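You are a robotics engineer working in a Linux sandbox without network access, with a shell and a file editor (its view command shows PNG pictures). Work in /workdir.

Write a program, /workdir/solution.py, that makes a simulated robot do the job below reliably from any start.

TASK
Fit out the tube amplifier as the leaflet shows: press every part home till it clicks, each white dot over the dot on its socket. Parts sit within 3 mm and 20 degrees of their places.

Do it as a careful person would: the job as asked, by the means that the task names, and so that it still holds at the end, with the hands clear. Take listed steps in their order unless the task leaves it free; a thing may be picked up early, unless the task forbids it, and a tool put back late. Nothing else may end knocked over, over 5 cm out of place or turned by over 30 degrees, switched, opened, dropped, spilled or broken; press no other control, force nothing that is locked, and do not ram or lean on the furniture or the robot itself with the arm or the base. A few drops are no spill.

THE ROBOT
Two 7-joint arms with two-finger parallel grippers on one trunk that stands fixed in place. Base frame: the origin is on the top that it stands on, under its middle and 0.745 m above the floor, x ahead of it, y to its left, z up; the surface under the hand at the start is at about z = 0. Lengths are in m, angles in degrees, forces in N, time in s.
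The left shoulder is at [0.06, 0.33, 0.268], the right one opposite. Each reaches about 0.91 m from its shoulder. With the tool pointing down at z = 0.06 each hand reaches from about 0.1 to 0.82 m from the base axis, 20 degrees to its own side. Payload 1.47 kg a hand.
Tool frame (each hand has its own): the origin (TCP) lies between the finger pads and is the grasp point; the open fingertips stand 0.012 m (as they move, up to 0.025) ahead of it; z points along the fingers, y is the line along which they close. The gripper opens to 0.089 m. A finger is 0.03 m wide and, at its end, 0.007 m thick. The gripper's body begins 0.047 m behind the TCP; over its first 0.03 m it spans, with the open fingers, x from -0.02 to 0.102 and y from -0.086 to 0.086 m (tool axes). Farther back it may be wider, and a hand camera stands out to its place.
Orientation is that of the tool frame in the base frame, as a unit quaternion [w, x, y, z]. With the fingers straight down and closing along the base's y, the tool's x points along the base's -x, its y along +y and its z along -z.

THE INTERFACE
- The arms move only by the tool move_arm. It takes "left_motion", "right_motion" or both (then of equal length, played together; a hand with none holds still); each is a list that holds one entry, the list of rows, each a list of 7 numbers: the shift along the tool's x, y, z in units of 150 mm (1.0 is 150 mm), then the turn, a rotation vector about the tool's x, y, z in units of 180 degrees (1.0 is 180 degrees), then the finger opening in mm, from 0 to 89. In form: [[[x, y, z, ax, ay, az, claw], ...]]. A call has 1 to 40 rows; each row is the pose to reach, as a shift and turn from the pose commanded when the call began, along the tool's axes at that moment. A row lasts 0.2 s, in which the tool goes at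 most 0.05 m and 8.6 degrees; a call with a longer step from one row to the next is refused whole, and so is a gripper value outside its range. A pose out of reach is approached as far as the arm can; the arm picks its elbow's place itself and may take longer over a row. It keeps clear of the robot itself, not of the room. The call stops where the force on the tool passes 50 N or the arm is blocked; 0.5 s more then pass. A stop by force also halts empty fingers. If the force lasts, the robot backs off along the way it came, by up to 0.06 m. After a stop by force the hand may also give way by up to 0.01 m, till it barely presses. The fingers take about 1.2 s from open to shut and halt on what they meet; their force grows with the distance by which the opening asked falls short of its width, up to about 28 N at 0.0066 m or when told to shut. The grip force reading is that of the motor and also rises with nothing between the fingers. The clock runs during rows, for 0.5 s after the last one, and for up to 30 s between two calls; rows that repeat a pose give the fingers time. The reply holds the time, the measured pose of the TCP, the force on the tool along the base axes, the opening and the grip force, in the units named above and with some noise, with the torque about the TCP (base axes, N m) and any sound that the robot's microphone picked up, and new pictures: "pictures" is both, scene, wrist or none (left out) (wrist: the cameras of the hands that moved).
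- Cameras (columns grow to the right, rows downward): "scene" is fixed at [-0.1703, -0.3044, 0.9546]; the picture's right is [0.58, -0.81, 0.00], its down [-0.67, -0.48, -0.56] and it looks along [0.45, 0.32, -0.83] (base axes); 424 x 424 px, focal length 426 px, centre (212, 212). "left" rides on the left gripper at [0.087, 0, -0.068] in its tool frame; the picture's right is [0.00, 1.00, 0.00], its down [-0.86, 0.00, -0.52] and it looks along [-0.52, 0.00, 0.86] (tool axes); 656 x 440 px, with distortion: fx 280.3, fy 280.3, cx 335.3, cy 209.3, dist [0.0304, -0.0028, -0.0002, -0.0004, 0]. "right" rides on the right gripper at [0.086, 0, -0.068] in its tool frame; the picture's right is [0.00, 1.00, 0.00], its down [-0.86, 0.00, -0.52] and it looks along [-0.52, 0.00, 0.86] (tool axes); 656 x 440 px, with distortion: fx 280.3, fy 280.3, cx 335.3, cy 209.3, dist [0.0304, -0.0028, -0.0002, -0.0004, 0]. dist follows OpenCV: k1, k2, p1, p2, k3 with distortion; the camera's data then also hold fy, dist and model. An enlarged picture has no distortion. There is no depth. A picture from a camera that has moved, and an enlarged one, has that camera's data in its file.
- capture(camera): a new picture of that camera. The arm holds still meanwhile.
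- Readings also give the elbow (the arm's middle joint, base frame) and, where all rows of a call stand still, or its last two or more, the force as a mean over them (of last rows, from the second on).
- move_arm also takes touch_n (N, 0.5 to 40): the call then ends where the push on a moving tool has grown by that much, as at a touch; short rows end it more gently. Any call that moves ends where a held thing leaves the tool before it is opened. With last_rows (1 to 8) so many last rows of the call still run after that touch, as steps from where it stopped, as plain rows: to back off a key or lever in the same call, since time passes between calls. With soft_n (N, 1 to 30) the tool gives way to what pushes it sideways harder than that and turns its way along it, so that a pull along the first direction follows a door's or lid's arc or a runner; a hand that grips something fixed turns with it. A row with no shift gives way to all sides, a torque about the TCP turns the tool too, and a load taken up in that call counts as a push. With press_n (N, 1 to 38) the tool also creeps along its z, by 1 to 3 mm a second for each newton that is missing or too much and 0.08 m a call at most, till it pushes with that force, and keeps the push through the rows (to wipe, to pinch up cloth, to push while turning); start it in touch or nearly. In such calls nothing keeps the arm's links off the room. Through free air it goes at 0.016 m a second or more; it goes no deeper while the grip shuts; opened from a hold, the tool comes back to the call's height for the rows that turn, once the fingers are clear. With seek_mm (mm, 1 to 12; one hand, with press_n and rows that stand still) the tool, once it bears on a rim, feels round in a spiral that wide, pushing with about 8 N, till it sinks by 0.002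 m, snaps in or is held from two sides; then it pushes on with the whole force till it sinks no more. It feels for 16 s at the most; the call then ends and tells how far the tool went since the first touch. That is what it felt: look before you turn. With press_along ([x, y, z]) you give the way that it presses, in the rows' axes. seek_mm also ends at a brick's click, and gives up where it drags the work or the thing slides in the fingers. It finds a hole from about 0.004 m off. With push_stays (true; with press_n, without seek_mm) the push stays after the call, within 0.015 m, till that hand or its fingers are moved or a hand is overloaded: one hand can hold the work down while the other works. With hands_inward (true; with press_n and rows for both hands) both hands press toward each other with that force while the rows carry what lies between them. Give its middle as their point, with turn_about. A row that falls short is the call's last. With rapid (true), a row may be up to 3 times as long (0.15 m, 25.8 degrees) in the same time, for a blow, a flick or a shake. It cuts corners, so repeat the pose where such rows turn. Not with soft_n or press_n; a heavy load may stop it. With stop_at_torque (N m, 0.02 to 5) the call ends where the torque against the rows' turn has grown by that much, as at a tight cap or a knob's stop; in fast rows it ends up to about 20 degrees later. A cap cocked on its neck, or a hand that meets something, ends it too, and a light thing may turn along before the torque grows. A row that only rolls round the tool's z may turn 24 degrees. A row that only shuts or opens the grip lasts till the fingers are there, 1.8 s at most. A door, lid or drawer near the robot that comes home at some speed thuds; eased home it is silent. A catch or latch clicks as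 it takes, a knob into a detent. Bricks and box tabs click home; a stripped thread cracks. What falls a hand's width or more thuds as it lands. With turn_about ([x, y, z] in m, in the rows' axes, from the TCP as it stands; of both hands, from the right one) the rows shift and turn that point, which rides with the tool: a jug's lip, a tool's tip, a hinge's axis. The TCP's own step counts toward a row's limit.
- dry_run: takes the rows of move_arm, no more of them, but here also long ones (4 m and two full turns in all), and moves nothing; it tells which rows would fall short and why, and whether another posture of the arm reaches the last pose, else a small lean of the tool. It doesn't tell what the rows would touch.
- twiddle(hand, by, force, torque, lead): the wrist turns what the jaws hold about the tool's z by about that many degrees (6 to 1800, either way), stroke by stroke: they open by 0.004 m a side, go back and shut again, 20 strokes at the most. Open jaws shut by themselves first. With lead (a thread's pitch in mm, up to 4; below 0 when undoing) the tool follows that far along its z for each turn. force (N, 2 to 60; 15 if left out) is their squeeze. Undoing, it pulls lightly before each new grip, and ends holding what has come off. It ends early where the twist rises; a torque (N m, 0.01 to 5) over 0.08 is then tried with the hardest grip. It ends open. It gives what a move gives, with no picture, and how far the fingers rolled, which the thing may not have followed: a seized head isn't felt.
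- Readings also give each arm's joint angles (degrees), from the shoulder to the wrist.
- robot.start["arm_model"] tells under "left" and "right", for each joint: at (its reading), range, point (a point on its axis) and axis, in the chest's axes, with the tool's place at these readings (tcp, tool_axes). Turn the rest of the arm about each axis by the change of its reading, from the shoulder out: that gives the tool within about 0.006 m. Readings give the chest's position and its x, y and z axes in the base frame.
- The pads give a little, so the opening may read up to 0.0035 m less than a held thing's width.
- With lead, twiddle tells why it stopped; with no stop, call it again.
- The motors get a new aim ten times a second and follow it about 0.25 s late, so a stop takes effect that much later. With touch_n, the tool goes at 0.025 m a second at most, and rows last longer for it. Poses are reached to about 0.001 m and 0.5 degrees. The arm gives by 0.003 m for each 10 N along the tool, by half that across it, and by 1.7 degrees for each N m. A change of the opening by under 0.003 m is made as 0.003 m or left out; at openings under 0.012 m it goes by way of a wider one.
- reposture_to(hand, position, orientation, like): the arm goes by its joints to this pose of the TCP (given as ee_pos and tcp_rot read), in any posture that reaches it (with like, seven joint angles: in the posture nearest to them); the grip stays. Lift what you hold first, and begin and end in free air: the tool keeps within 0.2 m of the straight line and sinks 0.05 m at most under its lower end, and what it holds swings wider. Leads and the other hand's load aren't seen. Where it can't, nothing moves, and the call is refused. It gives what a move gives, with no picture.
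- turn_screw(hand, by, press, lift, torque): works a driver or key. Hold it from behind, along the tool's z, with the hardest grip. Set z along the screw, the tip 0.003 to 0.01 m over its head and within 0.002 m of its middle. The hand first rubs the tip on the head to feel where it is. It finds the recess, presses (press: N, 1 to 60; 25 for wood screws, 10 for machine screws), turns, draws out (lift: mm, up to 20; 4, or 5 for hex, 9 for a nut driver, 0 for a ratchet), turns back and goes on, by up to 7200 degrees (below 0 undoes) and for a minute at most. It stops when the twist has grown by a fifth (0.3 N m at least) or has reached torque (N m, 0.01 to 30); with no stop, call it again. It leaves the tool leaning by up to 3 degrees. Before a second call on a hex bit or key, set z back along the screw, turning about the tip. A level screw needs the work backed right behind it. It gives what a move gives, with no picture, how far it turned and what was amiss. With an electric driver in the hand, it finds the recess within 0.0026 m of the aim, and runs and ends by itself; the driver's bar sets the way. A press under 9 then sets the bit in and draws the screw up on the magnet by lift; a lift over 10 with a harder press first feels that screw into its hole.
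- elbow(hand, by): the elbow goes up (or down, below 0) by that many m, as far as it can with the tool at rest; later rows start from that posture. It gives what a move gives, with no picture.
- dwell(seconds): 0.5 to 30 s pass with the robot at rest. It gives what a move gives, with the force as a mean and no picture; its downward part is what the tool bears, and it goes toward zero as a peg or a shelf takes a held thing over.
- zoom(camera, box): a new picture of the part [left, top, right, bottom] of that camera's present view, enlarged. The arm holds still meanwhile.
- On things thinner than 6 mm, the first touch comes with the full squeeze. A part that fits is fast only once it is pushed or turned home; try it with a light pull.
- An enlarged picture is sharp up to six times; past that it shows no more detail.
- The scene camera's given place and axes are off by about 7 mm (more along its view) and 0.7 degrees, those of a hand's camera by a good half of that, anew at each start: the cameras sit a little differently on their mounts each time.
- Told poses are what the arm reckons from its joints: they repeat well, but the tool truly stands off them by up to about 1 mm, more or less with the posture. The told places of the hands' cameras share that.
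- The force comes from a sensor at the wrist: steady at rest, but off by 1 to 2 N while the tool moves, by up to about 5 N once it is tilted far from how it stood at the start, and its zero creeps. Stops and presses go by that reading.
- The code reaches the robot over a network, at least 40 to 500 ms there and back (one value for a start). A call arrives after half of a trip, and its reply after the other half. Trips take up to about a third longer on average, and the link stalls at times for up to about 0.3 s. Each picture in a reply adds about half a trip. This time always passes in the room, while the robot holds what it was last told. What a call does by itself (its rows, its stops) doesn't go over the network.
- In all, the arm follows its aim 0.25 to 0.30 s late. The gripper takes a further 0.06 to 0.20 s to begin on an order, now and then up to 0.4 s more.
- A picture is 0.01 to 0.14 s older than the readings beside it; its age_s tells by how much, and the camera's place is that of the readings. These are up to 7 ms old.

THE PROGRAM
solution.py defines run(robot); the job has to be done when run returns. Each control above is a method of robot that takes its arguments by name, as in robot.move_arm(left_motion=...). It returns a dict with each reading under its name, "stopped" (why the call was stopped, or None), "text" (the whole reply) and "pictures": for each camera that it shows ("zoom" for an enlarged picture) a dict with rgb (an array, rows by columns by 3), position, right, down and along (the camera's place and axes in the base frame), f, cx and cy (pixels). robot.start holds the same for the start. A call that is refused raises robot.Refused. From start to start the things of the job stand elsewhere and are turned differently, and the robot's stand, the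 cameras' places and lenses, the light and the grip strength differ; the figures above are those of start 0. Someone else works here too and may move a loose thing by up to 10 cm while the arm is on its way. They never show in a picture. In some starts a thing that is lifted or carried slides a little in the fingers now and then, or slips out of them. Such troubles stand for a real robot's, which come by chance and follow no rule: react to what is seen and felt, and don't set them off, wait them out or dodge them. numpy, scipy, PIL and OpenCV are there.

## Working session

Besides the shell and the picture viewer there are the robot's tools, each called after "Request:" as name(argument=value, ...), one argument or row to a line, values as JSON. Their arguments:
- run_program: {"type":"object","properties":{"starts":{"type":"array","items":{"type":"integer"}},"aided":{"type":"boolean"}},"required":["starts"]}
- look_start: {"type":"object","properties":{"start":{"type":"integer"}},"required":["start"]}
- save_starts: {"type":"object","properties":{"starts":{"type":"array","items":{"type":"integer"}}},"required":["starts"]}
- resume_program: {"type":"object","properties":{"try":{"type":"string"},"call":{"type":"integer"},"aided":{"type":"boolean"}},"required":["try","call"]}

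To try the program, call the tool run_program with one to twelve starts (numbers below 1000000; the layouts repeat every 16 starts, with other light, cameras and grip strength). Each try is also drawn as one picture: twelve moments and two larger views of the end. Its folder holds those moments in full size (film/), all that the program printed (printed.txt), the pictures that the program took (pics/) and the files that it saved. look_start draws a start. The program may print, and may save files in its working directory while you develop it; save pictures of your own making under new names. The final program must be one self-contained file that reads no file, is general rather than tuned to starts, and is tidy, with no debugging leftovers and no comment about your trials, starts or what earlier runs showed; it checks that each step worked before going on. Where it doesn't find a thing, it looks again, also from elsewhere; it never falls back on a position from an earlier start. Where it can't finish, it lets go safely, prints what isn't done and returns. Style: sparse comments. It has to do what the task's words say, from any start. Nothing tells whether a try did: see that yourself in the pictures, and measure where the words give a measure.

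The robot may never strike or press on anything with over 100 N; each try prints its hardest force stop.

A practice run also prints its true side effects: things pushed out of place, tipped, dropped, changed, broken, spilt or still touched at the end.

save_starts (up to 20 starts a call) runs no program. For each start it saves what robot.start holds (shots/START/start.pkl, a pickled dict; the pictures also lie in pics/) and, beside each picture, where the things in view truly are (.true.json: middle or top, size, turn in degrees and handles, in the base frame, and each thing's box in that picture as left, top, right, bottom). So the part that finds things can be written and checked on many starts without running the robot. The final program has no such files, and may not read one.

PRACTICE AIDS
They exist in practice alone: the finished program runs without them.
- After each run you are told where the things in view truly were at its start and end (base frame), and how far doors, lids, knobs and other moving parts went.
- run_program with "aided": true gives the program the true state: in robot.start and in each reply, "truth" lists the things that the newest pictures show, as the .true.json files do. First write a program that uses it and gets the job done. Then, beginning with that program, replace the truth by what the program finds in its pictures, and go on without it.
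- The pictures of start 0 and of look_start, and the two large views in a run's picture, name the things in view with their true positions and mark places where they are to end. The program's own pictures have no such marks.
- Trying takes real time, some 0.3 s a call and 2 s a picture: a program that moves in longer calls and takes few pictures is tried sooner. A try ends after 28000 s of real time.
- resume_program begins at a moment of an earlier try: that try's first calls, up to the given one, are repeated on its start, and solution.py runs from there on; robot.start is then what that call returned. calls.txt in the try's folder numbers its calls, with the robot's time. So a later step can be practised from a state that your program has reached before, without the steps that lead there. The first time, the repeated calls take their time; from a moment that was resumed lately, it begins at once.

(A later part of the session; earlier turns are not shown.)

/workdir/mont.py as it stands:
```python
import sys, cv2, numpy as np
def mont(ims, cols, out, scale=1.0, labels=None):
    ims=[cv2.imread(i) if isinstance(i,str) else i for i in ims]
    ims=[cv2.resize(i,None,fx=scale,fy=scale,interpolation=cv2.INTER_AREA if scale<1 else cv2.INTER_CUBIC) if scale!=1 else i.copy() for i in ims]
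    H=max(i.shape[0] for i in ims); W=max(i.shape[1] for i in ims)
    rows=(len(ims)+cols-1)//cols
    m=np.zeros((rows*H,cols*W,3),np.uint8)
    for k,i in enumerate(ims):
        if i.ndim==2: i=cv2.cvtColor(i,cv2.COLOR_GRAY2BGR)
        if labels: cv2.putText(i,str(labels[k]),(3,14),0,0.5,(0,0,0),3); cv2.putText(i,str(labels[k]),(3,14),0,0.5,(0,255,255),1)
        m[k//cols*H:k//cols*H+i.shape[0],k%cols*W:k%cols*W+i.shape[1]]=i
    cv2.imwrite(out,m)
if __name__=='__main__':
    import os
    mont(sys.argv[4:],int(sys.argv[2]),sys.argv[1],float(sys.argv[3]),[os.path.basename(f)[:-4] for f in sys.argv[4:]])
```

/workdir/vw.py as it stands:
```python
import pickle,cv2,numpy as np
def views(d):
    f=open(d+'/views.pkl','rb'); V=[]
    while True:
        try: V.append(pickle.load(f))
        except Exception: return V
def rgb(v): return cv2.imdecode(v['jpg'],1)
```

```bash
cd /workdir && cat mkds.py && cat rv.py && cat inhand.py && ls -la ds | head -70
```

```text
"""python3 mkds.py runs/020_start48 ... : label the views of aided runs -> ds/bNAME.pkl (jpg + png)"""
from raster import *
import vw, sys, collections
NAMES=['rectifier','power','capacitor','radio','shield','knob','jewel']
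class Fixed(Thing):
    def freedom(self): return Thing.freedom(self)*.02
def kind_of(t): return next((KINDS[i] for i,n in enumerate(NAMES) if n in t['name']),None)
def mid(k,P): return P.apply(Z*k.length/2)
def why(r): return next(f for f in r['stack'] if f not in('view','travel','g','follow','capture'))
def mk(r):
    v=View.__new__(View); v.rgb=vw.rgb(r); v.f,v.centre,v.size,v.hand=r['f'],r['centre'],r['size'],r['hand']; v.told=Pose(*r['told']); v.pose=Pose(*r['pose']); v.tool=Pose(*r['tool']); v.r=r
    return study(v)
BALL=np.array([np.sqrt(1-z*z)*level(137.5*i)+z*Z for i,z in enumerate(np.linspace(-1,1,30))])
def scene(r,labs,C,present):
    T=[(kind_of(t),np.array(t['centre']),t['tilt']) for t in r['truth'] if kind_of(t)]; used=set(); parts=[]; balls=[]; held=[]
    def match(k,P,d,dt):
        c=[(np.linalg.norm(c-mid(k,P)),i) for i,(kk,c,t) in enumerate(T) if kk is k and i not in used and abs(t-angle(P.axis,Z))<dt]
        if c and min(c)[0]<d: used.add(min(c)[1]); return T[min(c)[1]]
    for tool,w,h in r['hands']:
        if h:
            k=KINDS[h[0]-8]; P=Pose(*tool)@Pose(*h[1]); t=match(k,P,.012,3.5)
            if t: P=P.shifted(.8*(t[1]-mid(k,P)))
            if t or (len(r['truth'])>=16 and not any(kk is k and np.linalg.norm(c-mid(k,P))<.03 for kk,c,_ in T)): held.append(len(parts)); parts.append((k,P))
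            else: balls.append((mid(k,P),k.length*.65))
    loose=[(KINDS[l-8],Pose(*P)) for l,P in r['loose']]
    for i,(k,P) in enumerate(labs):
        near=[j for j,(kk,Q) in enumerate(loose) if kk is k and np.linalg.norm(mid(k,Q)-mid(k,P))<.012]
        if match(k,P,.0025,7): present[i]=True
        elif r['fixtures'] and not near: present[i]=False
        elif any(kk is k and np.linalg.norm(c-mid(k,P))<.02 for kk,c,_ in T): present[i]=False
        if present[i]: parts.append((k,P))
        if near: loose.pop(near[0])
    B=Bench([]); B.fixtures=[Thing(CHASSIS,C)]
    for s,done in zip(B.seats,r['done']):
        P=B.home(s); P.p[2]={SMALL:.0485,SHIELD:.0455,KNOB:.0485,JEWEL:.049}.get(s.kind,.046)
        if match(s.kind,P,.002,2.5): parts.append((s.kind,P))
        elif done and not(s.kind is SMALL and r['done'][B.seats.index(s)+3]): balls.append((mid(s.kind,P),s.kind.length*.6+.006))
    for i,(k,c,t) in enumerate(T):
        if i in used: continue
        q=[Q for kk,Q in loose if kk is k and np.linalg.norm(mid(k,Q)-c)<.003 and abs(angle(Q.axis,Z)-t)<5]
        if t<=2: parts.append((k,Pose(c-Z*k.length/2)))
        elif q and k.waists: parts.append((k,q[0]))
        else: balls.append((c,np.hypot(k.length/2,k.radius)+.004))
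    return parts,balls,held
def build(d,show):
    n=int(d.split('start')[-1]); fx,labs=layout(n%16); C=loadc(RUNS[n%16])['C']; R=vw.views(d); seen=collections.Counter(); V=[]
    for r in R:
        key=(why(r),r['hand'],sum(r['done']),*np.round(r['tool'][0]/.08).astype(int),bool(r['hands'][0][2] or r['hands'][1][2])); seen[key]+=1
        if seen[key]<=(12 if key[0]=='inspect' else 3): V.append(mk(r))
    S=[v for v in V if why(v.r)=='survey'][:18]
    trim={v.hand:v.told.inverse()@v.pose for v in V[::-1] if why(v.r)!='survey' and v.r['fixtures']}
    trim={h:Pose() for h in trim}
    for v in S: v.pose=v.told
    ch=Thing(CHASSIS,C); things=[ch]+[Fixed(s,P) for s,P in fx]+[Fixed([k],P) for k,P in labs]
    trim=fit(things,S,(16,10,6,4,3),slack=(.006,.012)); print(d,len(R),len(V),'chassis moved',ch.pose.gap(C),{h:(t.p*1000).round(1) for h,t in trim.items()},[round(t.support,2) for t in things[:4]],flush=True)
    C=ch.pose; fx=fx+[(CHASSIS,C)]; present=[True]*len(labs); meta=[]; ims=[]
    for v in V:
        r=v.r; v.pose=v.told@trim[v.hand]; mount=v.pose.inverse()@v.tool; parts,balls,held=scene(r,labs,C,present)
        t=[t for t in r['truth'] if t['name'].endswith('chassis')]
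        if t and np.linalg.norm(t[0]['centre'][:2]-C.p[:2])>.003: print('chassis moved'); break
        if not held or why(r) not in('inspect','pass_over'):
            before=v.pose; fit([Fixed(s,P) for s,P in fx]+[Fixed([k],P) for i,(k,P) in enumerate(parts) if i not in held],[v],(4,3),slack=(.0005,.001))
            for i in held: parts[i]=(parts[i][0],v.pose@before.inverse()@parts[i][1])
        hands=[(v.pose@mount,w,True) if h==v.hand else (Pose(*tool),w,False) for h,(tool,w,_) in zip(('left','right'),r['hands'])]
        ids,ends=raster(v,fx,parts,hands); lab=ids[...,0].copy()
        for c,rad in balls:
            pts=c+BALL*rad*1.1
            if v.pose.local(pts)[:,2].min()>.005: cv2.fillConvexPoly(lab,cv2.convexHull(np.clip(v.project(pts),-3000,3000).astype(np.int32)),255)
        p=cv2.resize(v.odds[...,8:15].sum(-1).astype(np.float32)/255,tuple(v.size.tolist()))
        extra=cv2.morphologyEx(np.uint8((p>.8)&(lab<16)&(lab!=FINGER)&(lab!=SHEET)),cv2.MORPH_OPEN,np.ones((9,9),np.uint8))
        if why(r)=='survey' and len(meta)>20: lab[cv2.dilate(extra,np.ones((13,13),np.uint8))>0]=255
        for i in range(len(parts)):
            m=lab==16+i
            if i not in held and m.sum()>60 and p[m].mean()<.15 and why(r) in('survey','look','take'): lab[cv2.dilate(np.uint8(m),np.ones((9,9),np.uint8))>0]=255
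        ids[...,0]=lab; focus=np.array([8. if i in held else 3. if P.p[2]>.04 and abs(P.axis[2])>.99 else 1 for i,(k,P) in enumerate(parts)])
        meta.append(dict(jpg=r['jpg'],png=cv2.imencode('.png',np.hstack([lab,ids[...,1]]))[1],shape=v.rgb.shape,ends=ends,vis=np.bincount(lab.ravel(),minlength=256)[16:16+len(ends)],focus=focus,
                    scale=(v.pose.p[2]-.03)/v.f*1000,sock=np.argwhere(lab==SOCKET)[::40,::-1].astype(np.int16),why=why(r),n=r['n'])); v.rgb=v.odds=None
    pickle.dump(meta,open(f'/workdir/ds/b{os.path.basename(d)}.pkl','wb'))
def painted(m):
    a=cv2.imdecode(m['jpg'],1); b=cv2.imdecode(m['png'],0); return paint(a,b[:,:a.shape[1]].copy(),m['ends'])
if __name__=='__main__':
    for d in sys.argv[1:]: build(d,False)
"""offline helpers for views.pkl of harness runs"""
from lib import *
import lib, vw, pickle, sys
from mont import mont
np.set_printoptions(precision=1,suppress=True,linewidth=170)
NAMES=['rectifier','power','capacitor','radio','shield','knob','jewel']
FIX=[CHASSIS,TUBE_BOARD,SMALL_BOARD,LEAFLET]
def why(r): return next(f for f in r['stack'] if f not in('view','travel','g','follow','capture','<listcomp>','_stands'))
def mk(r,net=True):
    v=View.__new__(View); v.rgb=vw.rgb(r); v.f,v.centre,v.size,v.hand=r['f'],r['centre'],r['size'],r['hand']; v.told=Pose(*r['told']); v.pose=Pose(*r['pose']); v.tool=Pose(*r['tool']); v.r=r
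    return study(v) if net else v
def recs(run): return vw.views('/workdir/runs/'+run)
PAL=np.array([[0,0,0],[90,140,200],[40,80,140],[110,110,110],[60,60,60],[230,230,230],[0,160,0],[200,0,200],[0,100,255],[0,0,255],[255,100,0],[255,255,0],[150,255,150],[0,255,255],[255,150,255]],np.uint8)
def labs(v): return cv2.resize(PAL[v.odds[...,:-1].argmax(-1)],tuple(v.size.tolist()),interpolation=cv2.INTER_NEAREST)
def draw(v,things,label=False,col=(0,255,0)):
    im=labs(v) if label else np.ascontiguousarray(v.rgb[...,::-1])
    for t in things:
        for s in t.shapes:
            if s.label==ROOM or v.pose.local(t.pose.apply(s.corners))[:,2].min()<.02: continue
            try: pts=outline(s.meshes,t.pose,v,2)[0]
            except Exception: continue
            for u in v.project(t.pose.apply(pts)): im[int(round(u[1])),int(round(u[0]))]=col
    return im
def crop(im,u,w,h):
    x,y=int(np.clip(u[0]-w/2,0,im.shape[1]-w)),int(np.clip(u[1]-h/2,0,im.shape[0]-h)); return im[y:y+h,x:x+w]
def grid(ims,cols,out,scale=1):
    h,w=ims[0].shape[:2]; ims=ims+[np.zeros_like(ims[0])]*(-len(ims)%cols)
    g=np.vstack([np.hstack(ims[i:i+cols]) for i in range(0,len(ims),cols)]); cv2.imwrite(out,cv2.resize(g,None,fx=scale,fy=scale,interpolation=cv2.INTER_CUBIC))
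def heldof(r):
    for name,(tool,w,h) in zip(('left','right'),r['hands']):
        if h: return name,Pose(*tool),Thing([KINDS[h[0]-8]],Pose(*h[1]))
def fixtures(r): return [Thing(FIX[k],Pose(*P)) for k,P in r['fixtures']]
def loose(r): return [Thing([KINDS[l-8]],Pose(*P)) for l,P in r['loose']]
def truth(r,kind,point):
    c=[t for t in r['truth'] if NAMES[kind.label-8] in t['name']]
    return min(c,key=lambda t:np.linalg.norm(point-t['centre'])) if c else None
def jobof(r,start=0):
    class Rb: Refused=KeyboardInterrupt
    rb=Rb(); rb.start=pickle.load(open(f'/workdir/shots/{start%16}/start.pkl','rb')); J=Job(rb); B=J.bench; B.fixtures=fixtures(r); B.loose=loose(r)
    for s,d in zip(B.seats,r['done']): s.filled=d
    for h,(tool,w,held) in zip(J.hands,r['hands']):
        h.tool=h.aim=Pose(*tool); h.width=w; q=h.chain.solve(h.tool); h.q=h.q if q is None else q
        if held: h.held=Thing([KINDS[held[0]-8]],Pose(*held[1]))
    return J
"""true in-hand poses from the truth of aided runs"""
from rv import *
from scipy.optimize import least_squares
def sequences(R):
    """groups of consecutive records with the same hold: (why, holder, kind, nominal pose in tool, [records])"""
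    out=[]
    for r in R:
        h=heldof(r); w=why(r)
        if not h or w not in('inspect','pass_over'): continue
        if out and out[-1][0]==w and out[-1][1]==h[0] and r['n']-out[-1][4][-1]['n']<=(2 if w=='inspect' else 1): out[-1][4].append(r)
        else: out.append((w,h[0],h[2].kind,h[2].pose,[r]))
    return out
def true_pose(seq):
    w,name,kind,P,rs=seq; tools=[heldof(r)[1] for r in rs]; T=[truth(r,kind,(t@P).apply(Z*kind.length/2)) for r,t in zip(rs,tools)]
    ok=[(t,k) for t,k in zip(tools,T) if k and np.linalg.norm(t.local(k['centre'])-P.apply(Z*kind.length/2))<.05]
    if len(ok)<(3 if w=='inspect' else 1): return None
    e1=unit(cross(P.axis,Y)); ax=lambda x:rodrigues(e1*x[0]+Y*x[1])@P.axis
    f=lambda x:np.r_[[angle(t.R@ax(x),Z)-k['tilt'] for t,k in ok],np.degrees(x[0])*(.02 if w=='inspect' else .5),np.degrees(x[1])*.02]
    s=least_squares(f,[1e-3,1e-3]); a=ax(s.x); C=np.array([t.local(k['centre']) for t,k in ok])
    if np.abs(s.fun[:len(ok)]).max()>1.2: return None
    if w=='inspect' and len(ok)>2:   # split the arm's own error (fixed in the room) from the offset in the hand
        A=np.vstack([np.c_[np.eye(3),t.R.T] for t,_ in ok]+[np.c_[np.zeros((3,3)),np.eye(3)*.3]]); x=np.linalg.lstsq(A,np.r_[C.ravel(),0,0,0],rcond=None)[0]; c,err=x[:3],x[3:]
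    else: c,err=C.mean(0),np.zeros(3)
    return along(c-a*kind.length/2,a),err
if __name__=='__main__':
    import collections; S=collections.defaultdict(list)
    for run in sys.argv[1:]:
        for seq in sequences(recs(run)):
            w,name,kind,P,rs=seq; t=true_pose(seq)
            if not t or not kind.waists: continue
            T=t[0]; V=[mk(r).within(heldof(r)[1]) for r in rs]; e=refind(Thing([kind],P),V); end=0 if w=='inspect' else 1
            d=lambda Q:np.r_[(Q.apply(Z*kind.length*end)-T.apply(Z*kind.length*end))*1000,angle(Q.axis,T.axis)]
            S[w,kind.name].append(np.r_[d(P),d(e.pose)])
            if len(sys.argv)<4: print(run[-7:],rs[0]['n'],w[:4],kind.name[:5],'nominal',d(P),'est',d(e.pose),round(e.support,2),e.matched)
    for k,v in sorted(S.items()): print(k,len(v),'rms nominal',np.sqrt(np.mean(np.square(v),0))[:4],'est',np.sqrt(np.mean(np.square(v),0))[4:],'max',np.abs(v).max(0)[4:])
total 1005004
drwxr-xr-x  2 agent agent      4096 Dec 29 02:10 .
drwxr-xr-x 11 agent agent      4096 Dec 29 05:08 ..
-rw-r--r--  1 agent agent  30385920 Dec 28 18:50 a0.bin
-rw-r--r--  1 agent agent     39235 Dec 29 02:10 a0.pkl
-rw-r--r--  1 agent agent  30385920 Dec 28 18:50 a1.bin
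-rw-r--r--  1 agent agent     40373 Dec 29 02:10 a1.pkl
-rw-r--r--  1 agent agent  30385920 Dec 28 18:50 a10.bin
-rw-r--r--  1 agent agent     39305 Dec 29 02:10 a10.pkl
-rw-r--r--  1 agent agent  30385920 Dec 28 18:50 a11.bin
-rw-r--r--  1 agent agent     38520 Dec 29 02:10 a11.pkl
-rw-r--r--  1 agent agent  30385920 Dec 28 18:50 a12.bin
-rw-r--r--  1 agent agent     40029 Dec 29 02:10 a12.pkl
-rw-r--r--  1 agent agent  30385920 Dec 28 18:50 a13.bin
-rw-r--r--  1 agent agent     40588 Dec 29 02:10 a13.pkl
-rw-r--r--  1 agent agent  30385920 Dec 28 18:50 a14.bin
-rw-r--r--  1 agent agent     38171 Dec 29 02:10 a14.pkl
-rw-r--r--  1 agent agent  30385920 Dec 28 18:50 a15.bin
-rw-r--r--  1 agent agent     40368 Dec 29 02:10 a15.pkl
-rw-r--r--  1 agent agent   4991477 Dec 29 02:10 a16.pkl
-rw-r--r--  1 agent agent   5743646 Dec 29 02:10 a17.pkl
-rw-r--r--  1 agent agent   5112317 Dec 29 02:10 a18.pkl
-rw-r--r--  1 agent agent   5162609 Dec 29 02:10 a19.pkl
-rw-r--r--  1 agent agent  30385920 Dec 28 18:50 a2.bin
-rw-r--r--  1 agent agent     40214 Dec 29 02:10 a2.pkl
-rw-r--r--  1 agent agent   5816304 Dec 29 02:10 a20.pkl
-rw-r--r--  1 agent agent   5871076 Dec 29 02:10 a21.pkl
-rw-r--r--  1 agent agent   4653494 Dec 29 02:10 a22.pkl
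-rw-r--r--  1 agent agent   5327768 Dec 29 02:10 a23.pkl
-rw-r--r--  1 agent agent   4526349 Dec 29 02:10 a24.pkl
-rw-r--r--  1 agent agent   5033617 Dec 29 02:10 a25.pkl
-rw-r--r--  1 agent agent   5376625 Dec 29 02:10 a26.pkl
-rw-r--r--  1 agent agent   5931990 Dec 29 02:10 a27.pkl
-rw-r--r--  1 agent agent   5293678 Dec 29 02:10 a28.pkl
-rw-r--r--  1 agent agent   5739153 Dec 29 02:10 a29.pkl
-rw-r--r--  1 agent agent  30385920 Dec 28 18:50 a3.bin
-rw-r--r--  1 agent agent     39178 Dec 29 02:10 a3.pkl
-rw-r--r--  1 agent agent   5384500 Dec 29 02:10 a30.pkl
-rw-r--r--  1 agent agent   4595284 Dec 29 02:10 a31.pkl
-rw-r--r--  1 agent agent  30385920 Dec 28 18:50 a4.bin
-rw-r--r--  1 agent agent     39448 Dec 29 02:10 a4.pkl
-rw-r--r--  1 agent agent  30385920 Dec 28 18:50 a5.bin
-rw-r--r--  1 agent agent     40362 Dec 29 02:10 a5.pkl
-rw-r--r--  1 agent agent  30385920 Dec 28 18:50 a6.bin
-rw-r--r--  1 agent agent     40470 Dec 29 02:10 a6.pkl
-rw-r--r--  1 agent agent  30385920 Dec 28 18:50 a7.bin
-rw-r--r--  1 agent agent     39629 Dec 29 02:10 a7.pkl
-rw-r--r--  1 agent agent  30385920 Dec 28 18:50 a8.bin
-rw-r--r--  1 agent agent     37497 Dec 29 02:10 a8.pkl
-rw-r--r--  1 agent agent  30385920 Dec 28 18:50 a9.bin
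-rw-r--r--  1 agent agent     40652 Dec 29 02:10 a9.pkl
-rw-r--r--  1 agent agent  20654445 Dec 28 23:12 b018_start0.pkl
-rw-r--r--  1 agent agent   6222178 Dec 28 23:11 b018_start1.pkl
-rw-r--r--  1 agent agent  30745379 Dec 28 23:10 b020_start48.pkl
-rw-r--r--  1 agent agent  35835535 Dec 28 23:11 b020_start51.pkl
-rw-r--r--  1 agent agent  38628604 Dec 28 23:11 b020_start54.pkl
-rw-r--r--  1 agent agent 162624128 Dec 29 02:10 spr0.npy
-rw-r--r--  1 agent agent    144128 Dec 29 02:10 spr0_ends.npy
-rw-r--r--  1 agent agent 162624128 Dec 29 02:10 spr1.npy
-rw-r--r--  1 agent agent    144128 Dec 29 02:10 spr1_ends.npy
```

```bash
cd /workdir && cat exp/harness.py && cat exp/d3.py && cat raster.py
```

```text
import pickle, time, os, traceback
np.set_printoptions(precision=1,suppress=True,linewidth=170)
START=int(os.getcwd().split('start')[-1].split('_')[0]) if 'start' in os.getcwd() else 0
NAMES=['rectifier','power','capacitor','radio','shield','knob','jewel']
def labels(k):
    out=[]
    for l in pickle.load(open(f'/workdir/tmp/lab{k}.pkl','rb')):
        kind=KINDS[l['kind']]; ax=np.sin(np.radians(l['tilt']))*level(l['az'])+np.cos(np.radians(l['tilt']))*Z
        out.append(Thing([kind],along(np.array(l['c'])-ax*kind.length/2,ax)))
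    return out
class Spy:
    def __init__(s,robot): s.r=robot; s.start=robot.start; s.Refused=robot.Refused; s.n=0; s.truth=robot.start.get('truth',[]); s.t=0; s.job=None
    def __getattr__(s,name):
        def call(**k):
            try: r=getattr(s.r,name)(**k)
            except s.Refused as e: log('   REFUSED',name,str(e)[:200],k.get('position'),np.round(k.get('like',0)),[np.degrees(h.q).round() for h in s.job.hands]); raise
            if name=='reposture_to':
                q=np.array(r[k['hand']+'_joint angles']); h=s.job.hands[k['hand']=='right']
                print(s.n,k['hand'],'dq',np.abs(q-np.degrees(h.q)).max().round(),'t',round(r['time_s']-s.t,1),'dev',np.abs(q-k['like']).max().round(),'q',q.round(),'elbow z',r[k['hand']+'_elbow'][2],'err',(np.array(r[k['hand']+'_ee_pos'])-k['position'])*1000,file=MOVES,flush=True)
            if s.t>CAP: raise TimeUp()
            s.n+=1; s.last=r['text']; s.t=r.get('time_s',s.t); s.truth=r.get('truth',s.truth)
            h=re.search('heard:.*',r['text'])
            if h: log('   ',h.group(0))
            if r.get('stopped') and 'as much as was asked' not in r['stopped']: log('   STOPPED',r['stopped'][:200])
            return r
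        return call
class TimeUp(Exception): pass
EXTRA=dict; CAP=2600; ONLY=None; SPY=None; MOVES=open('moves.txt','w'); LOG=open('log.txt','w'); PICS=open('views.pkl','wb')
def log(*a): print(f'[{SPY.n} {SPY.t:.0f}s]',*a,file=LOG,flush=True)
def true_of(kind,point):
    c=[t for t in SPY.truth if NAMES[kind.label-8] in t['name']]
    return min(c,key=lambda t:np.linalg.norm(point-t['centre'])) if c else None
def versus(tag,kind,pose):
    m=pose.apply(Z*kind.length/2); t=true_of(kind,m)
    if t: log('   ',tag,'true-est',(t['centre']-m)*1000,'tilt',t['tilt'],round(angle(pose.axis,Z)),'yaw',t['yaw'],round(wrap(heading(pose.R[:,0])+90)))
    return t
def tup(P): return (P.p.copy(),P.R.copy())
_view=Hand.capture
def view(self):
    v=_view(self); J=SPY.job; import inspect as I
    stack=[f.function for f in I.stack(0)]
    v.rec=dict(jpg=cv2.imencode('.jpg',v.rgb,[1,96,cv2.IMWRITE_JPEG_SAMPLING_FACTOR,cv2.IMWRITE_JPEG_SAMPLING_FACTOR_444])[1],hand=v.hand,f=v.f,centre=v.centre,size=v.size,opening=self.width,
        told=tup(v.told),tool=tup(v.tool),pose=tup(v.pose),stack=stack,n=SPY.n,truth=SPY.truth,hands=[(tup(h.tool),h.width,h.held and (h.held.kind.label,tup(h.held.pose))) for h in J.hands],
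        fixtures=[([CHASSIS,TUBE_BOARD,SMALL_BOARD,LEAFLET].index(t.shapes),tup(t.pose)) for t in J.bench.fixtures],loose=[(t.kind.label,tup(t.pose)) for t in J.bench.loose],done=[s.filled for s in J.bench.seats],**EXTRA())
    pickle.dump(v.rec,PICS); PICS.flush(); return v
Hand.capture=view
def show(x): return x.name if isinstance(x,(Hand,Kind)) else (x.kind.name,x.at) if isinstance(x,Seat) else (x.middle*1000).round() if isinstance(x,Thing) and x.kind else ''
def around(name,before=None,after=None,cls=Job):
    f=getattr(cls,name)
    def g(self,*a,**k):
        if before: before(self,*a)
        try: r=f(self,*a,**k)
        except Setback:
            if after: after(self,'FAIL',*a)
            raise
        if after: after(self,r,*a)
        return r
    setattr(cls,name,g)
for n in ('survey','fetch','take','set_down','pass_over','press_home','thumb','holds'): around(n,lambda J,*a,n=n:log(n,*map(show,a)))
def _surveyed(J,r):
    B=J.bench; log('    found',[sum(p.kind is k for p in B.loose) for k in KINDS],'fix',[([CHASSIS,TUBE_BOARD,SMALL_BOARD,LEAFLET].index(t.shapes),round(t.support,2)) for t in B.fixtures],'trim',[(h.trim.p*1000).round(1).tolist() for h in J.hands])
around('survey',None,_surveyed)
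def _shut0(J,hand,grip,part): log('    grip',hand.name,grip.use,f'cost {grip.cost:.1f} lean {angle(hand.tool.axis,-Z):.0f} w {grip.width*1000:.1f} open {grip.opening*1000:.0f} F',hand.force); versus('before',part.kind,part.pose)
around('shut',_shut0,lambda J,r,hand,*a:log(f'    width {hand.width*1000:.1f} force',hand.force))
_refind=refind
def refind(held,views):
    r=_refind(held,views); log('    refind',(r.ends-held.ends).ravel()*1000,round(r.support,2),r.matched); return r
_dot=find_dot
def find_dot(part,views):
    r=_dot(part,views); log('    dot',round(r[0]),round(r[1])); return r
def _measured(J,r,hand,views):
    if hand.held: log('    held foot',hand.held.pose.p*1000,'tilt',np.degrees(hand.held.pose.axis[:2]),round(hand.held.support,2)); versus('held',hand.held.kind,hand.tool@hand.held.pose)
around('measure',None,_measured)
def _re0(J,fx,views):
    out=[]
    for t in fx: s=replace(t); fit([s],views,(9,5,3,3)); out.append((round(s.support,2),int(s.seen),round(1000*s.pose.gap(t.pose)[0],1)))
    if any(a<.6 and b>50 or c>1.5 for a,b,c in out): log('    recheck',out)
around('recheck',_re0)
def _push0(hand,seat,goal):
    J=SPY.job; J._goal=goal
    log('    seat',hand.name,seat.at,'try',seat.tries,'tool x',round(heading(goal.R[:,0])),'chassis',round(heading(J.bench.chassis.pose.R[:,0])),'lean',round(angle(goal.axis,-Z),1)); versus('hover',seat.kind,hand.tool@hand.held.pose); J._home=seat.kind.home; J._c=hand.clicks
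def _push1(hand,r,seat,goal):
    d=(hand.tool.p-goal.p)*1000; log('    pushed',seat.kind.name,r,'clicks',hand.clicks-SPY.job._c,'F',hand.force,'off base',d[:2],'tool',(goal.R.T@d)[:2],'z %.1f'%d[2]); versus('home',seat.kind,SPY.job.bench.home(seat))
around('push',_push0,_push1); Job.push=staticmethod(Job.push)
_caught=Job.caught
def caught(hand): r=_caught(hand); log('    caught',r); return r
Job.caught=staticmethod(caught)
def _go(h,r,goal,*a):
    if r=='FAIL': log('    short',h.name,(h.tool.p*1000).round(),'goal',(goal.p*1000).round(),'turn',round(h.tool.gap(goal)[1]),'q',[np.degrees(k.q).round() for k in SPY.job.hands],'F',h.force)
around('go',None,_go,Hand)
def _tr(J,r,h,goal,*a):
    if r=='FAIL': log('    travel',h.name,(h.tool.p*1000).round(),'goal',(goal.p*1000).round(),goal.axis,'q',np.degrees(h.q).round())
around('travel',None,_tr)
around('thumb',None,lambda J,r,hand,seat,c:(log('    thumbed',r,hand.clicks-c),versus('home',seat.kind,J.bench.home(seat))))
_bear=Hand.bear
def bear(self,goal):
    out=[]; F0=self.force; low=.004 if self.held else .005
    try:
        for p in _bear(self,goal):
            e=(self.tool.p-goal.p)*1000; f=self.force-F0
            out.append(f'{e[2]+1000*(SPY.job._home-low):.1f}:{p:.0f}'+(f'/{np.hypot(*f[:2]):.0f}' if np.hypot(*f[:2])>2 else '')+(f'~{np.hypot(*e[:2]):.1f}' if np.hypot(*e[:2])>1 else '')); yield p
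    finally: log('    bear',' '.join(out))
Hand.bear=bear
import builtins
def print(*a,**k):
    if 'file' in k: return builtins.print(*a,**k)
    log('**',*a)
_run=run
def run(robot):
    global SPY
    SPY=Spy(robot); J=SPY.job=Job(SPY)
    try:
        for kind in (ONLY or KINDS): J.fit_all(kind)
        J.clear_hands()
    except Exception: log(traceback.format_exc()[-1500:])
    import resource
    builtins.print('cpu',round(time.process_time()),'t',round(SPY.t),'MB',resource.getrusage(0).ru_maxrss//1000,'clicked',''.join('x' if s.clicked else 'o' if s.filled else '.' for s in J.bench.seats))
RECS=open('moves.pkl','wb'); _arrive=Hand.arrive
def arrive(self,reply,goal):
    pickle.dump(dict(n=SPY.n,t=SPY.t,hand=self.name,goal=tup(goal),p=reply[self.name+'_ee_pos'],rot=reply[self.name+'_tcp_rot'],q=reply[self.name+'_joint angles'],F=reply[self.name+'_contact_force'],M=reply[self.name+'_moment'],w=reply[self.name+'_grip_width'],stopped=reply['stopped'],
        held=self.held and (self.held.kind.label,tup(self.held.pose)),heard=re.findall('heard:.*',reply['text']),tag=getattr(SPY,'tag',None) if 'tag' in SPY.__dict__ else None),RECS); RECS.flush()
    return _arrive(self,reply,goal)
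Hand.arrive=arrive
CAP=1500
MODE={116:'T',99:'T',105:'T',97:'T',110:'T',120:'S',107:'S',102:'S'}.get(START,'P')
if MODE=='P': ONLY=[SMALL,SHIELD,KNOB,JEWEL]
else:
    KNOWN=labels(START%16); RNG=np.random.default_rng(START); ST=dict(flip=False,want=0)
    if START%16==8:
        for p in KNOWN:
            if p.kind is SHIELD and np.linalg.norm(p.middle[:2]-[.185,-.173])<.02: p.doubt=True
    def flipped(kind,P): return along(P.apply(Z*kind.length),-P.axis)
    def refresh(only=None):
        held=[(h.held.kind,(h.tool@h.held.pose).apply(Z*h.held.kind.length/2)) for h in SPY.job.hands if h.held]; hit=[]
        for p in KNOWN:
            T=[t for t in SPY.truth if NAMES[p.kind.label-8] in t['name'] and not any(k is p.kind and np.linalg.norm(c-t['centre'])<.03 for k,c in held)]
            T=[t for t in T if min((q for q in KNOWN if q.kind is p.kind),key=lambda q:np.linalg.norm(q.middle-t['centre'])) is p]
            if not T: continue
            t=min(T,key=lambda t:np.linalg.norm(p.middle-t['centre'])); d=np.linalg.norm(p.middle-t['centre'])
            if d>(.12 if p is only else .04): continue
            hit.append(p)
            if d<.002 and abs(t['tilt']-p.tilt)<3 and not getattr(p,'fresh',0): continue
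            az=heading(p.pose.axis); o=min((wrap(t['yaw']+k-az) for k in(90,-90)),key=abs)
            if abs(t['tilt']-90)<4 and abs(o)<35: az+=o
            ax=np.sin(np.radians(t['tilt']))*level(az)+np.cos(np.radians(t['tilt']))*Z; log('    oracle',p.kind.name,f'moved {d*1000:.0f} tilt {p.tilt:.0f}->{t["tilt"]} az {o:.0f}')
            p.pose=along(np.array(t['centre'])-ax*p.kind.length/2,ax); p.fresh=0
        return hit
    def EXTRA():
        refresh(); return dict(known=[(p.kind.label,tup(p.pose),id(p),getattr(p,'doubt',False),getattr(p,'fresh',0)) for p in KNOWN],flip=ST['flip'])
    def update(B,views,spot):
        p=min(KNOWN,key=lambda p:np.linalg.norm(p.middle-spot))
        if p not in refresh(p):
            q=replace(p); fit([q],views,(10,8,5,3)); log('    not in truth',p.kind.name,round(q.support,2),(q.middle-p.middle)*1000,getattr(p,'fresh',0))
            if q.support<.6: log('    lost'); KNOWN.remove(p)
            elif getattr(p,'fresh',0): B.rest(q); p.pose=q.pose; p.fresh=2
        B.loose=[replace(q) for q in KNOWN]
    Bench.update=update
    Job.confirm=lambda J,hand,views:None
    Job.measure=lambda J,hand,views:None
    _gf=grips_for
    def grips_for(kind):
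        g,tips,ways=_gf(kind)
        if kind.waists: return g,tips,ways
        k=[i for i,x in enumerate(g) if x.use!=CROWN and abs(x.tool.axis[2])<.9]; return [g[i] for i in k],tips[k],ways[k]
    def lay(J,hand,wanted,near):
        held,points,floor=hand.held,body(hand.width,hand.held),J.bench.floors()
        lean=min((turn(Y,a) for a in range(-40,41)),key=lambda R:abs(angle(DOWN@R@held.pose.axis,Z)-wanted)+.1*angle(R[2],Z))
        square=np.array(list(itertools.product(np.linspace(-1,1,9),np.linspace(-1,1,7),[0]))); J.park(J.other(hand)); clutter=Clutter(J.obstacles(hand))
        for i in range(1500):
            spot=np.r_[near+RNG.normal(0,.06+i*.0002,2),0]; R=pointing_down(RNG.uniform(0,360))@lean
            offset=np.r_[(R@held.middle)[:2],(points@R[2]).min()]; m=.014 if held.kind.waists else .004
            patch=(square*[max(held.kind.length/2,held.kind.radius+m),held.kind.radius+m,0])@turn(Z,heading(R@held.pose.axis)).T; h=floor(spot+patch)
            if h is None or not .26<np.linalg.norm(spot-hand.base)<.52 or spot[0]<.19: continue
            goal=Pose(spot+Z*h-offset,R)
            if clutter.clearance(body(hand.width+.016),[goal.shifted(Z*.008)])<.005 or hand.effort(goal,goal.shifted(Z*.2))>2.5: continue
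            J.travel(hand,goal.shifted(Z*.025))
            if not hand.feel(goal.shifted(Z*.008),4,.005): hand.feel(goal.shifted(-Z*.003),2.5,.0015)
            P=hand.tool@held.pose; p=Thing(held.shapes,flipped(held.kind,P) if ST['flip'] else P); p.fresh=1; p.doubt=ST['doubt']; hand.let_go(.016,Z*.05); ST['flip']=False
            KNOWN.append(p); J.bench.loose=[replace(q) for q in KNOWN]; log('laid',p.kind.name,round(p.tilt)); hand.jaws(OPEN); hand.capture(); return p
        raise Setback('no spot')
    def extra_view(J,hand,p):
        for _ in range(30):
            if RNG.random()<.5: eye=p.middle*[1,1,0]+RNG.uniform(0,.2)*level(RNG.uniform(0,360))+Z*RNG.uniform(.3,.39); pose=hand.camera_at(eye,eye-Z,RNG.uniform(0,360))
            else: way=RNG.uniform(0,360); eye=p.middle*[1,1,0]+RNG.uniform(.05,.17)*level(way)+Z*RNG.uniform(.22,.28); pose=hand.camera_at(eye,p.middle,way+RNG.uniform(-60,60))
            if hand.effort(pose,pose.shifted(Z*.04))<1.2 and Clutter(J.obstacles(hand)).clearance(body(OPEN),[pose],.04)>.03: J.travel(hand,pose,OPEN); return hand.capture()
    def cycle(J):
        B=J.bench; B.loose=[replace(q) for q in KNOWN]; kinds=[KNOB,KNOB,JEWEL] if MODE=='T' else [SHIELD,SHIELD,SHIELD,SMALL]
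        kind=kinds[RNG.integers(len(kinds))]; c=[p for p in KNOWN if p.kind is kind]
        if not c: return
        c.sort(key=lambda p:RNG.random()-(.7 if p.tilt<10 and not kind.waists else 0)); p=c[0]
        hand=min(J.hands,key=lambda h:h.stretch(p.middle)+np.linalg.norm(p.middle-h.base)); J.park(J.other(hand),p.middle)
        first,b=J.look(hand,p); views=[first,J.look(hand,p,b)[0]]; J.recheck(B.fixtures[:3],views); B.update(views,p.middle)
        if p not in KNOWN: return
        part=B.loose[KNOWN.index(p)]; hand_over=kind.waists and RNG.random()<.55; flip=hand_over and kind is SHIELD and RNG.random()<.6
        if flip: part.pose=flipped(kind,part.pose)
        J.misses=J.misses[-3:]; J.take(hand,part,views); KNOWN.remove(p); ST['flip']=flip; ST['doubt']=getattr(p,'doubt',False)
        if hand_over and hand.grip.use==WAIST: J.pass_over(hand); J.pass_over(J.other(hand))
    def put(J,hand):
        kind=hand.held.kind; u=RNG.random()
        if kind.waists and angle(hand.held.pose.axis,-Z)<40: return J.pass_over(hand)
        p=lay(J,hand,90 if kind.waists or u<.7 else 180 if u<.88 and kind is KNOB else 0,np.array([.3,.16*hand.side]))
        for _ in range(2): extra_view(J,hand,p)
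    Job.set_down=lambda J,hand:lay(J,hand,90,np.array([.3,.16*hand.side]))
    def run(robot):
        global SPY
        SPY=Spy(robot); J=SPY.job=Job(SPY); J.survey(); trouble=False
        for _ in range(300):
            try:
                if trouble: J.back_off()
                trouble=False; hand=next((h for h in J.hands if h.held),None)
                put(J,hand) if hand else cycle(J)
            except (Setback,SPY.Refused) as e:
                log('**',e); trouble=True
                if not any(h.held for h in J.hands): ST['flip']=False
            except Exception: log(traceback.format_exc()[-1500:]); break
        builtins.print('t',round(SPY.t))
"""ids: 0..7 classes, 16+i part instance i, 255 ignore"""
from dev import *
from scipy.spatial import ConvexHull
_EQ={}
def planes(m):
    k=m.tobytes()
    if k not in _EQ:
        if len(_EQ)>3000: _EQ.clear()
        e=ConvexHull(m).equations; _EQ[k]=e[np.unique(np.round(e,5),axis=0,return_index=True)[1]].astype(np.float32)
    return _EQ[k]
def cast(v,pose,m,D):
    W,H=v.size; c=v.pose.local(pose.apply(m))
    if c[:,2].max()<.01: return None
    if c[:,2].min()>.01:
        u=v.centre+v.f*c[:,:2]/c[:,2:]; x0,y0=np.clip(np.floor(u.min(0)),0,v.size).astype(int); x1,y1=np.clip(np.ceil(u.max(0))+1,0,v.size).astype(int)
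        if x1<=x0 or y1<=y0: return None
    else: x0,y0,x1,y1=0,0,W,H
    e=planes(m); rel=pose.inverse()@v.pose; n=(e[:,:3]@rel.R).astype(np.float32); off=(e[:,:3]@rel.p+e[:,3]).astype(np.float32)
    d=D[y0:y1,x0:x1]; lo=np.full(d.shape[:2],.005,np.float32); hi=np.full(d.shape[:2],9,np.float32)
    with np.errstate(all='ignore'):
        for a,b in zip(n,off):
            den=d[...,0]*a[0]+d[...,1]*a[1]+a[2]; t=-b/den
            lo=np.where(den<0,np.maximum(lo,t),lo); hi=np.where(den>0,np.minimum(hi,t),hi)
    return (slice(y0,y1),slice(x0,x1)),np.where(lo<hi,lo,np.inf)
WEDGE=np.vstack([LEAFLET[0].meshes[0]+[0,.003,0],[[x,.1,0] for x in(-.21,.21)]])
ARM=lathe([(-.26,.06),(-.36,.07)],12)
def raster(v,fixtures,parts,hands):
    """fixtures [(shapes,pose)], parts [(kind,pose)], hands [(tool,opening,own)]"""
    W,H=v.size; D=((np.stack(np.meshgrid(np.arange(W),np.arange(H)),-1)-v.centre)/v.f).astype(np.float32)
    z=np.full((H,W),np.inf,np.float32); ids=np.zeros((H,W),np.uint8); rough=np.zeros((H,W),np.uint8)
    def draw(pose,m,i,r=0):
        h=cast(v,pose,m,D)
        if h is None: return
        s,t=h; k=t<z[s]; z[s][k]=t[k]; ids[s][k]=i; rough[s][k]=r
    for shapes,P in fixtures:
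        for s in shapes:
            if s.label==ROOM: continue
            for m in s.meshes: draw(P,m,s.label,1 if s.label==COIL else 0)
        if shapes is LEAFLET: draw(P,WEDGE,255)
    for i,(kind,P) in enumerate(parts):
        for m in kind.meshes: draw(P,m,16+i)
    for tool,w,own in hands:
        for j,m in enumerate(gripper(w)):
            if own and j>6: break
            draw(tool,m,FINGER if j<6 else 255,4 if j in(0,3) else 2 if own else 3)
        if not own: draw(tool,ARM,255,3)
    hs=np.zeros((H,W),np.uint8)
    for i,(kind,P) in enumerate(parts):
        m=ids==16+i
        if m.any(): hs[m]=np.clip(P.local(v.pose.apply(np.c_[D[m],np.ones(m.sum())]*z[m][:,None]))[:,2]/kind.length*255,0,255)
    k=v.f/280
    for r,n in((1,1.6*k),(2,11*k),(3,7*k),(4,2.5*k)):
        m=(rough==r).astype(np.uint8); ker=cv2.getStructuringElement(cv2.MORPH_ELLIPSE,(2*int(n)+1,)*2)
        band=cv2.dilate(m,ker)>cv2.erode(m,ker)
        ids[band&~((rough==4)&(r!=4))&~((r in(1,3))&(ids>=16)&(ids<255))]=255
    ends=np.array([np.r_[kind.label,v.project(P.p),v.project(P.apply([0,0,kind.length])),v.pose.local(P.apply([0,0,kind.length/2]))[2]/v.f*1000] for kind,P in parts]).reshape(-1,6)
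    return np.dstack([ids,hs]),ends
PAL=np.array([[0,0,0],[0,120,120],[0,200,255],[0,160,0],[120,0,120],[200,200,200],[255,255,0],[255,120,0],[0,0,200],[255,0,255],[255,0,0],[0,255,0],[0,255,255],[128,128,255],[0,0,255],[60,60,60]],np.uint8)
def paint(rgb,ids,ends):
    if ids.ndim==3: ids=ids[...,0].copy()
    lut=np.full(256,15); lut[:8]=range(8); lut[16:16+len(ends)]=ends[:,0]; c=lut[ids]
    e=(cv2.morphologyEx(ids,cv2.MORPH_GRADIENT,np.ones((2,2)))>0)
    im=(bgr(rgb)*.75+PAL[c]*.25).astype(np.uint8); im[c==15]=im[c==15]//2+60; return im
def layout(k):
    S=pickle.load(open(f'/workdir/tmp/stat{k}.pkl','rb')); parts=[]
    for l in pickle.load(open(f'/workdir/tmp/lab{k}.pkl','rb')):
        kind=KINDS[l['kind']]; ax=np.sin(np.radians(l['tilt']))*level(l['az'])+np.cos(np.radians(l['tilt']))*Z
        parts.append((kind,along(l['c']-ax*kind.length/2,ax)))
    return [(TUBE_BOARD,PP(S[1])),(SMALL_BOARD,PP(S[-1])),(LEAFLET,PP(S['leaf']))],parts
def shrink(v,k):
    w,h=(v.size*k).astype(int); v.rgb=cv2.resize(v.rgb[:int(h/k),:int(w/k)],(w,h),interpolation=cv2.INTER_AREA); v.centre=(v.centre+.5)*k-.5; v.f*=k; v.size=np.array([w,h])
def item(rgb,ids,ends,scale,why='survey',**more):
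    lab=ids[...,0]
    return dict(jpg=cv2.imencode('.jpg',rgb,[1,96,cv2.IMWRITE_JPEG_SAMPLING_FACTOR,cv2.IMWRITE_JPEG_SAMPLING_FACTOR_444])[1],png=cv2.imencode('.png',np.hstack([lab,ids[...,1]]))[1],shape=rgb.shape,ends=ends,
                vis=np.bincount(lab.ravel(),minlength=256)[16:16+len(ends)],scale=scale,sock=np.argwhere(lab==SOCKET)[::40,::-1].astype(np.int16),why=why,**more)
def store(name,items): pickle.dump([item(*i) for i in items],open(f'/workdir/ds/{name}.pkl','wb'))
import os
if __name__=='__main__':
    import sys
    for n in map(int,sys.argv[1:]):
        d=loadc(RUNS[n]); fx,parts=layout(n%16); items=[]; V=d['survey']+d['chassis']+d['close']
        for v,c in zip(V,pickle.load(open(RUNS[n]+'/cams.pkl','rb'))):
            own=Pose(*c)@v.pose.inverse()@v.tool; v.pose=Pose(*c)
            if v.f>700: shrink(v,.5)
            ids,ends=raster(v,fx+[(CHASSIS,d['C'])],parts,[(own,v.opening,True)])
            items.append((v.rgb,ids,ends,(v.pose.p[2]-.03)/v.f*1000))
        store(f'a{n}',items)
        if n==16: mont([paint(*items[i][:3]) for i in (0,1,2,8,10,12,16,17,30)],3,'tmp/m.png',.8)
```

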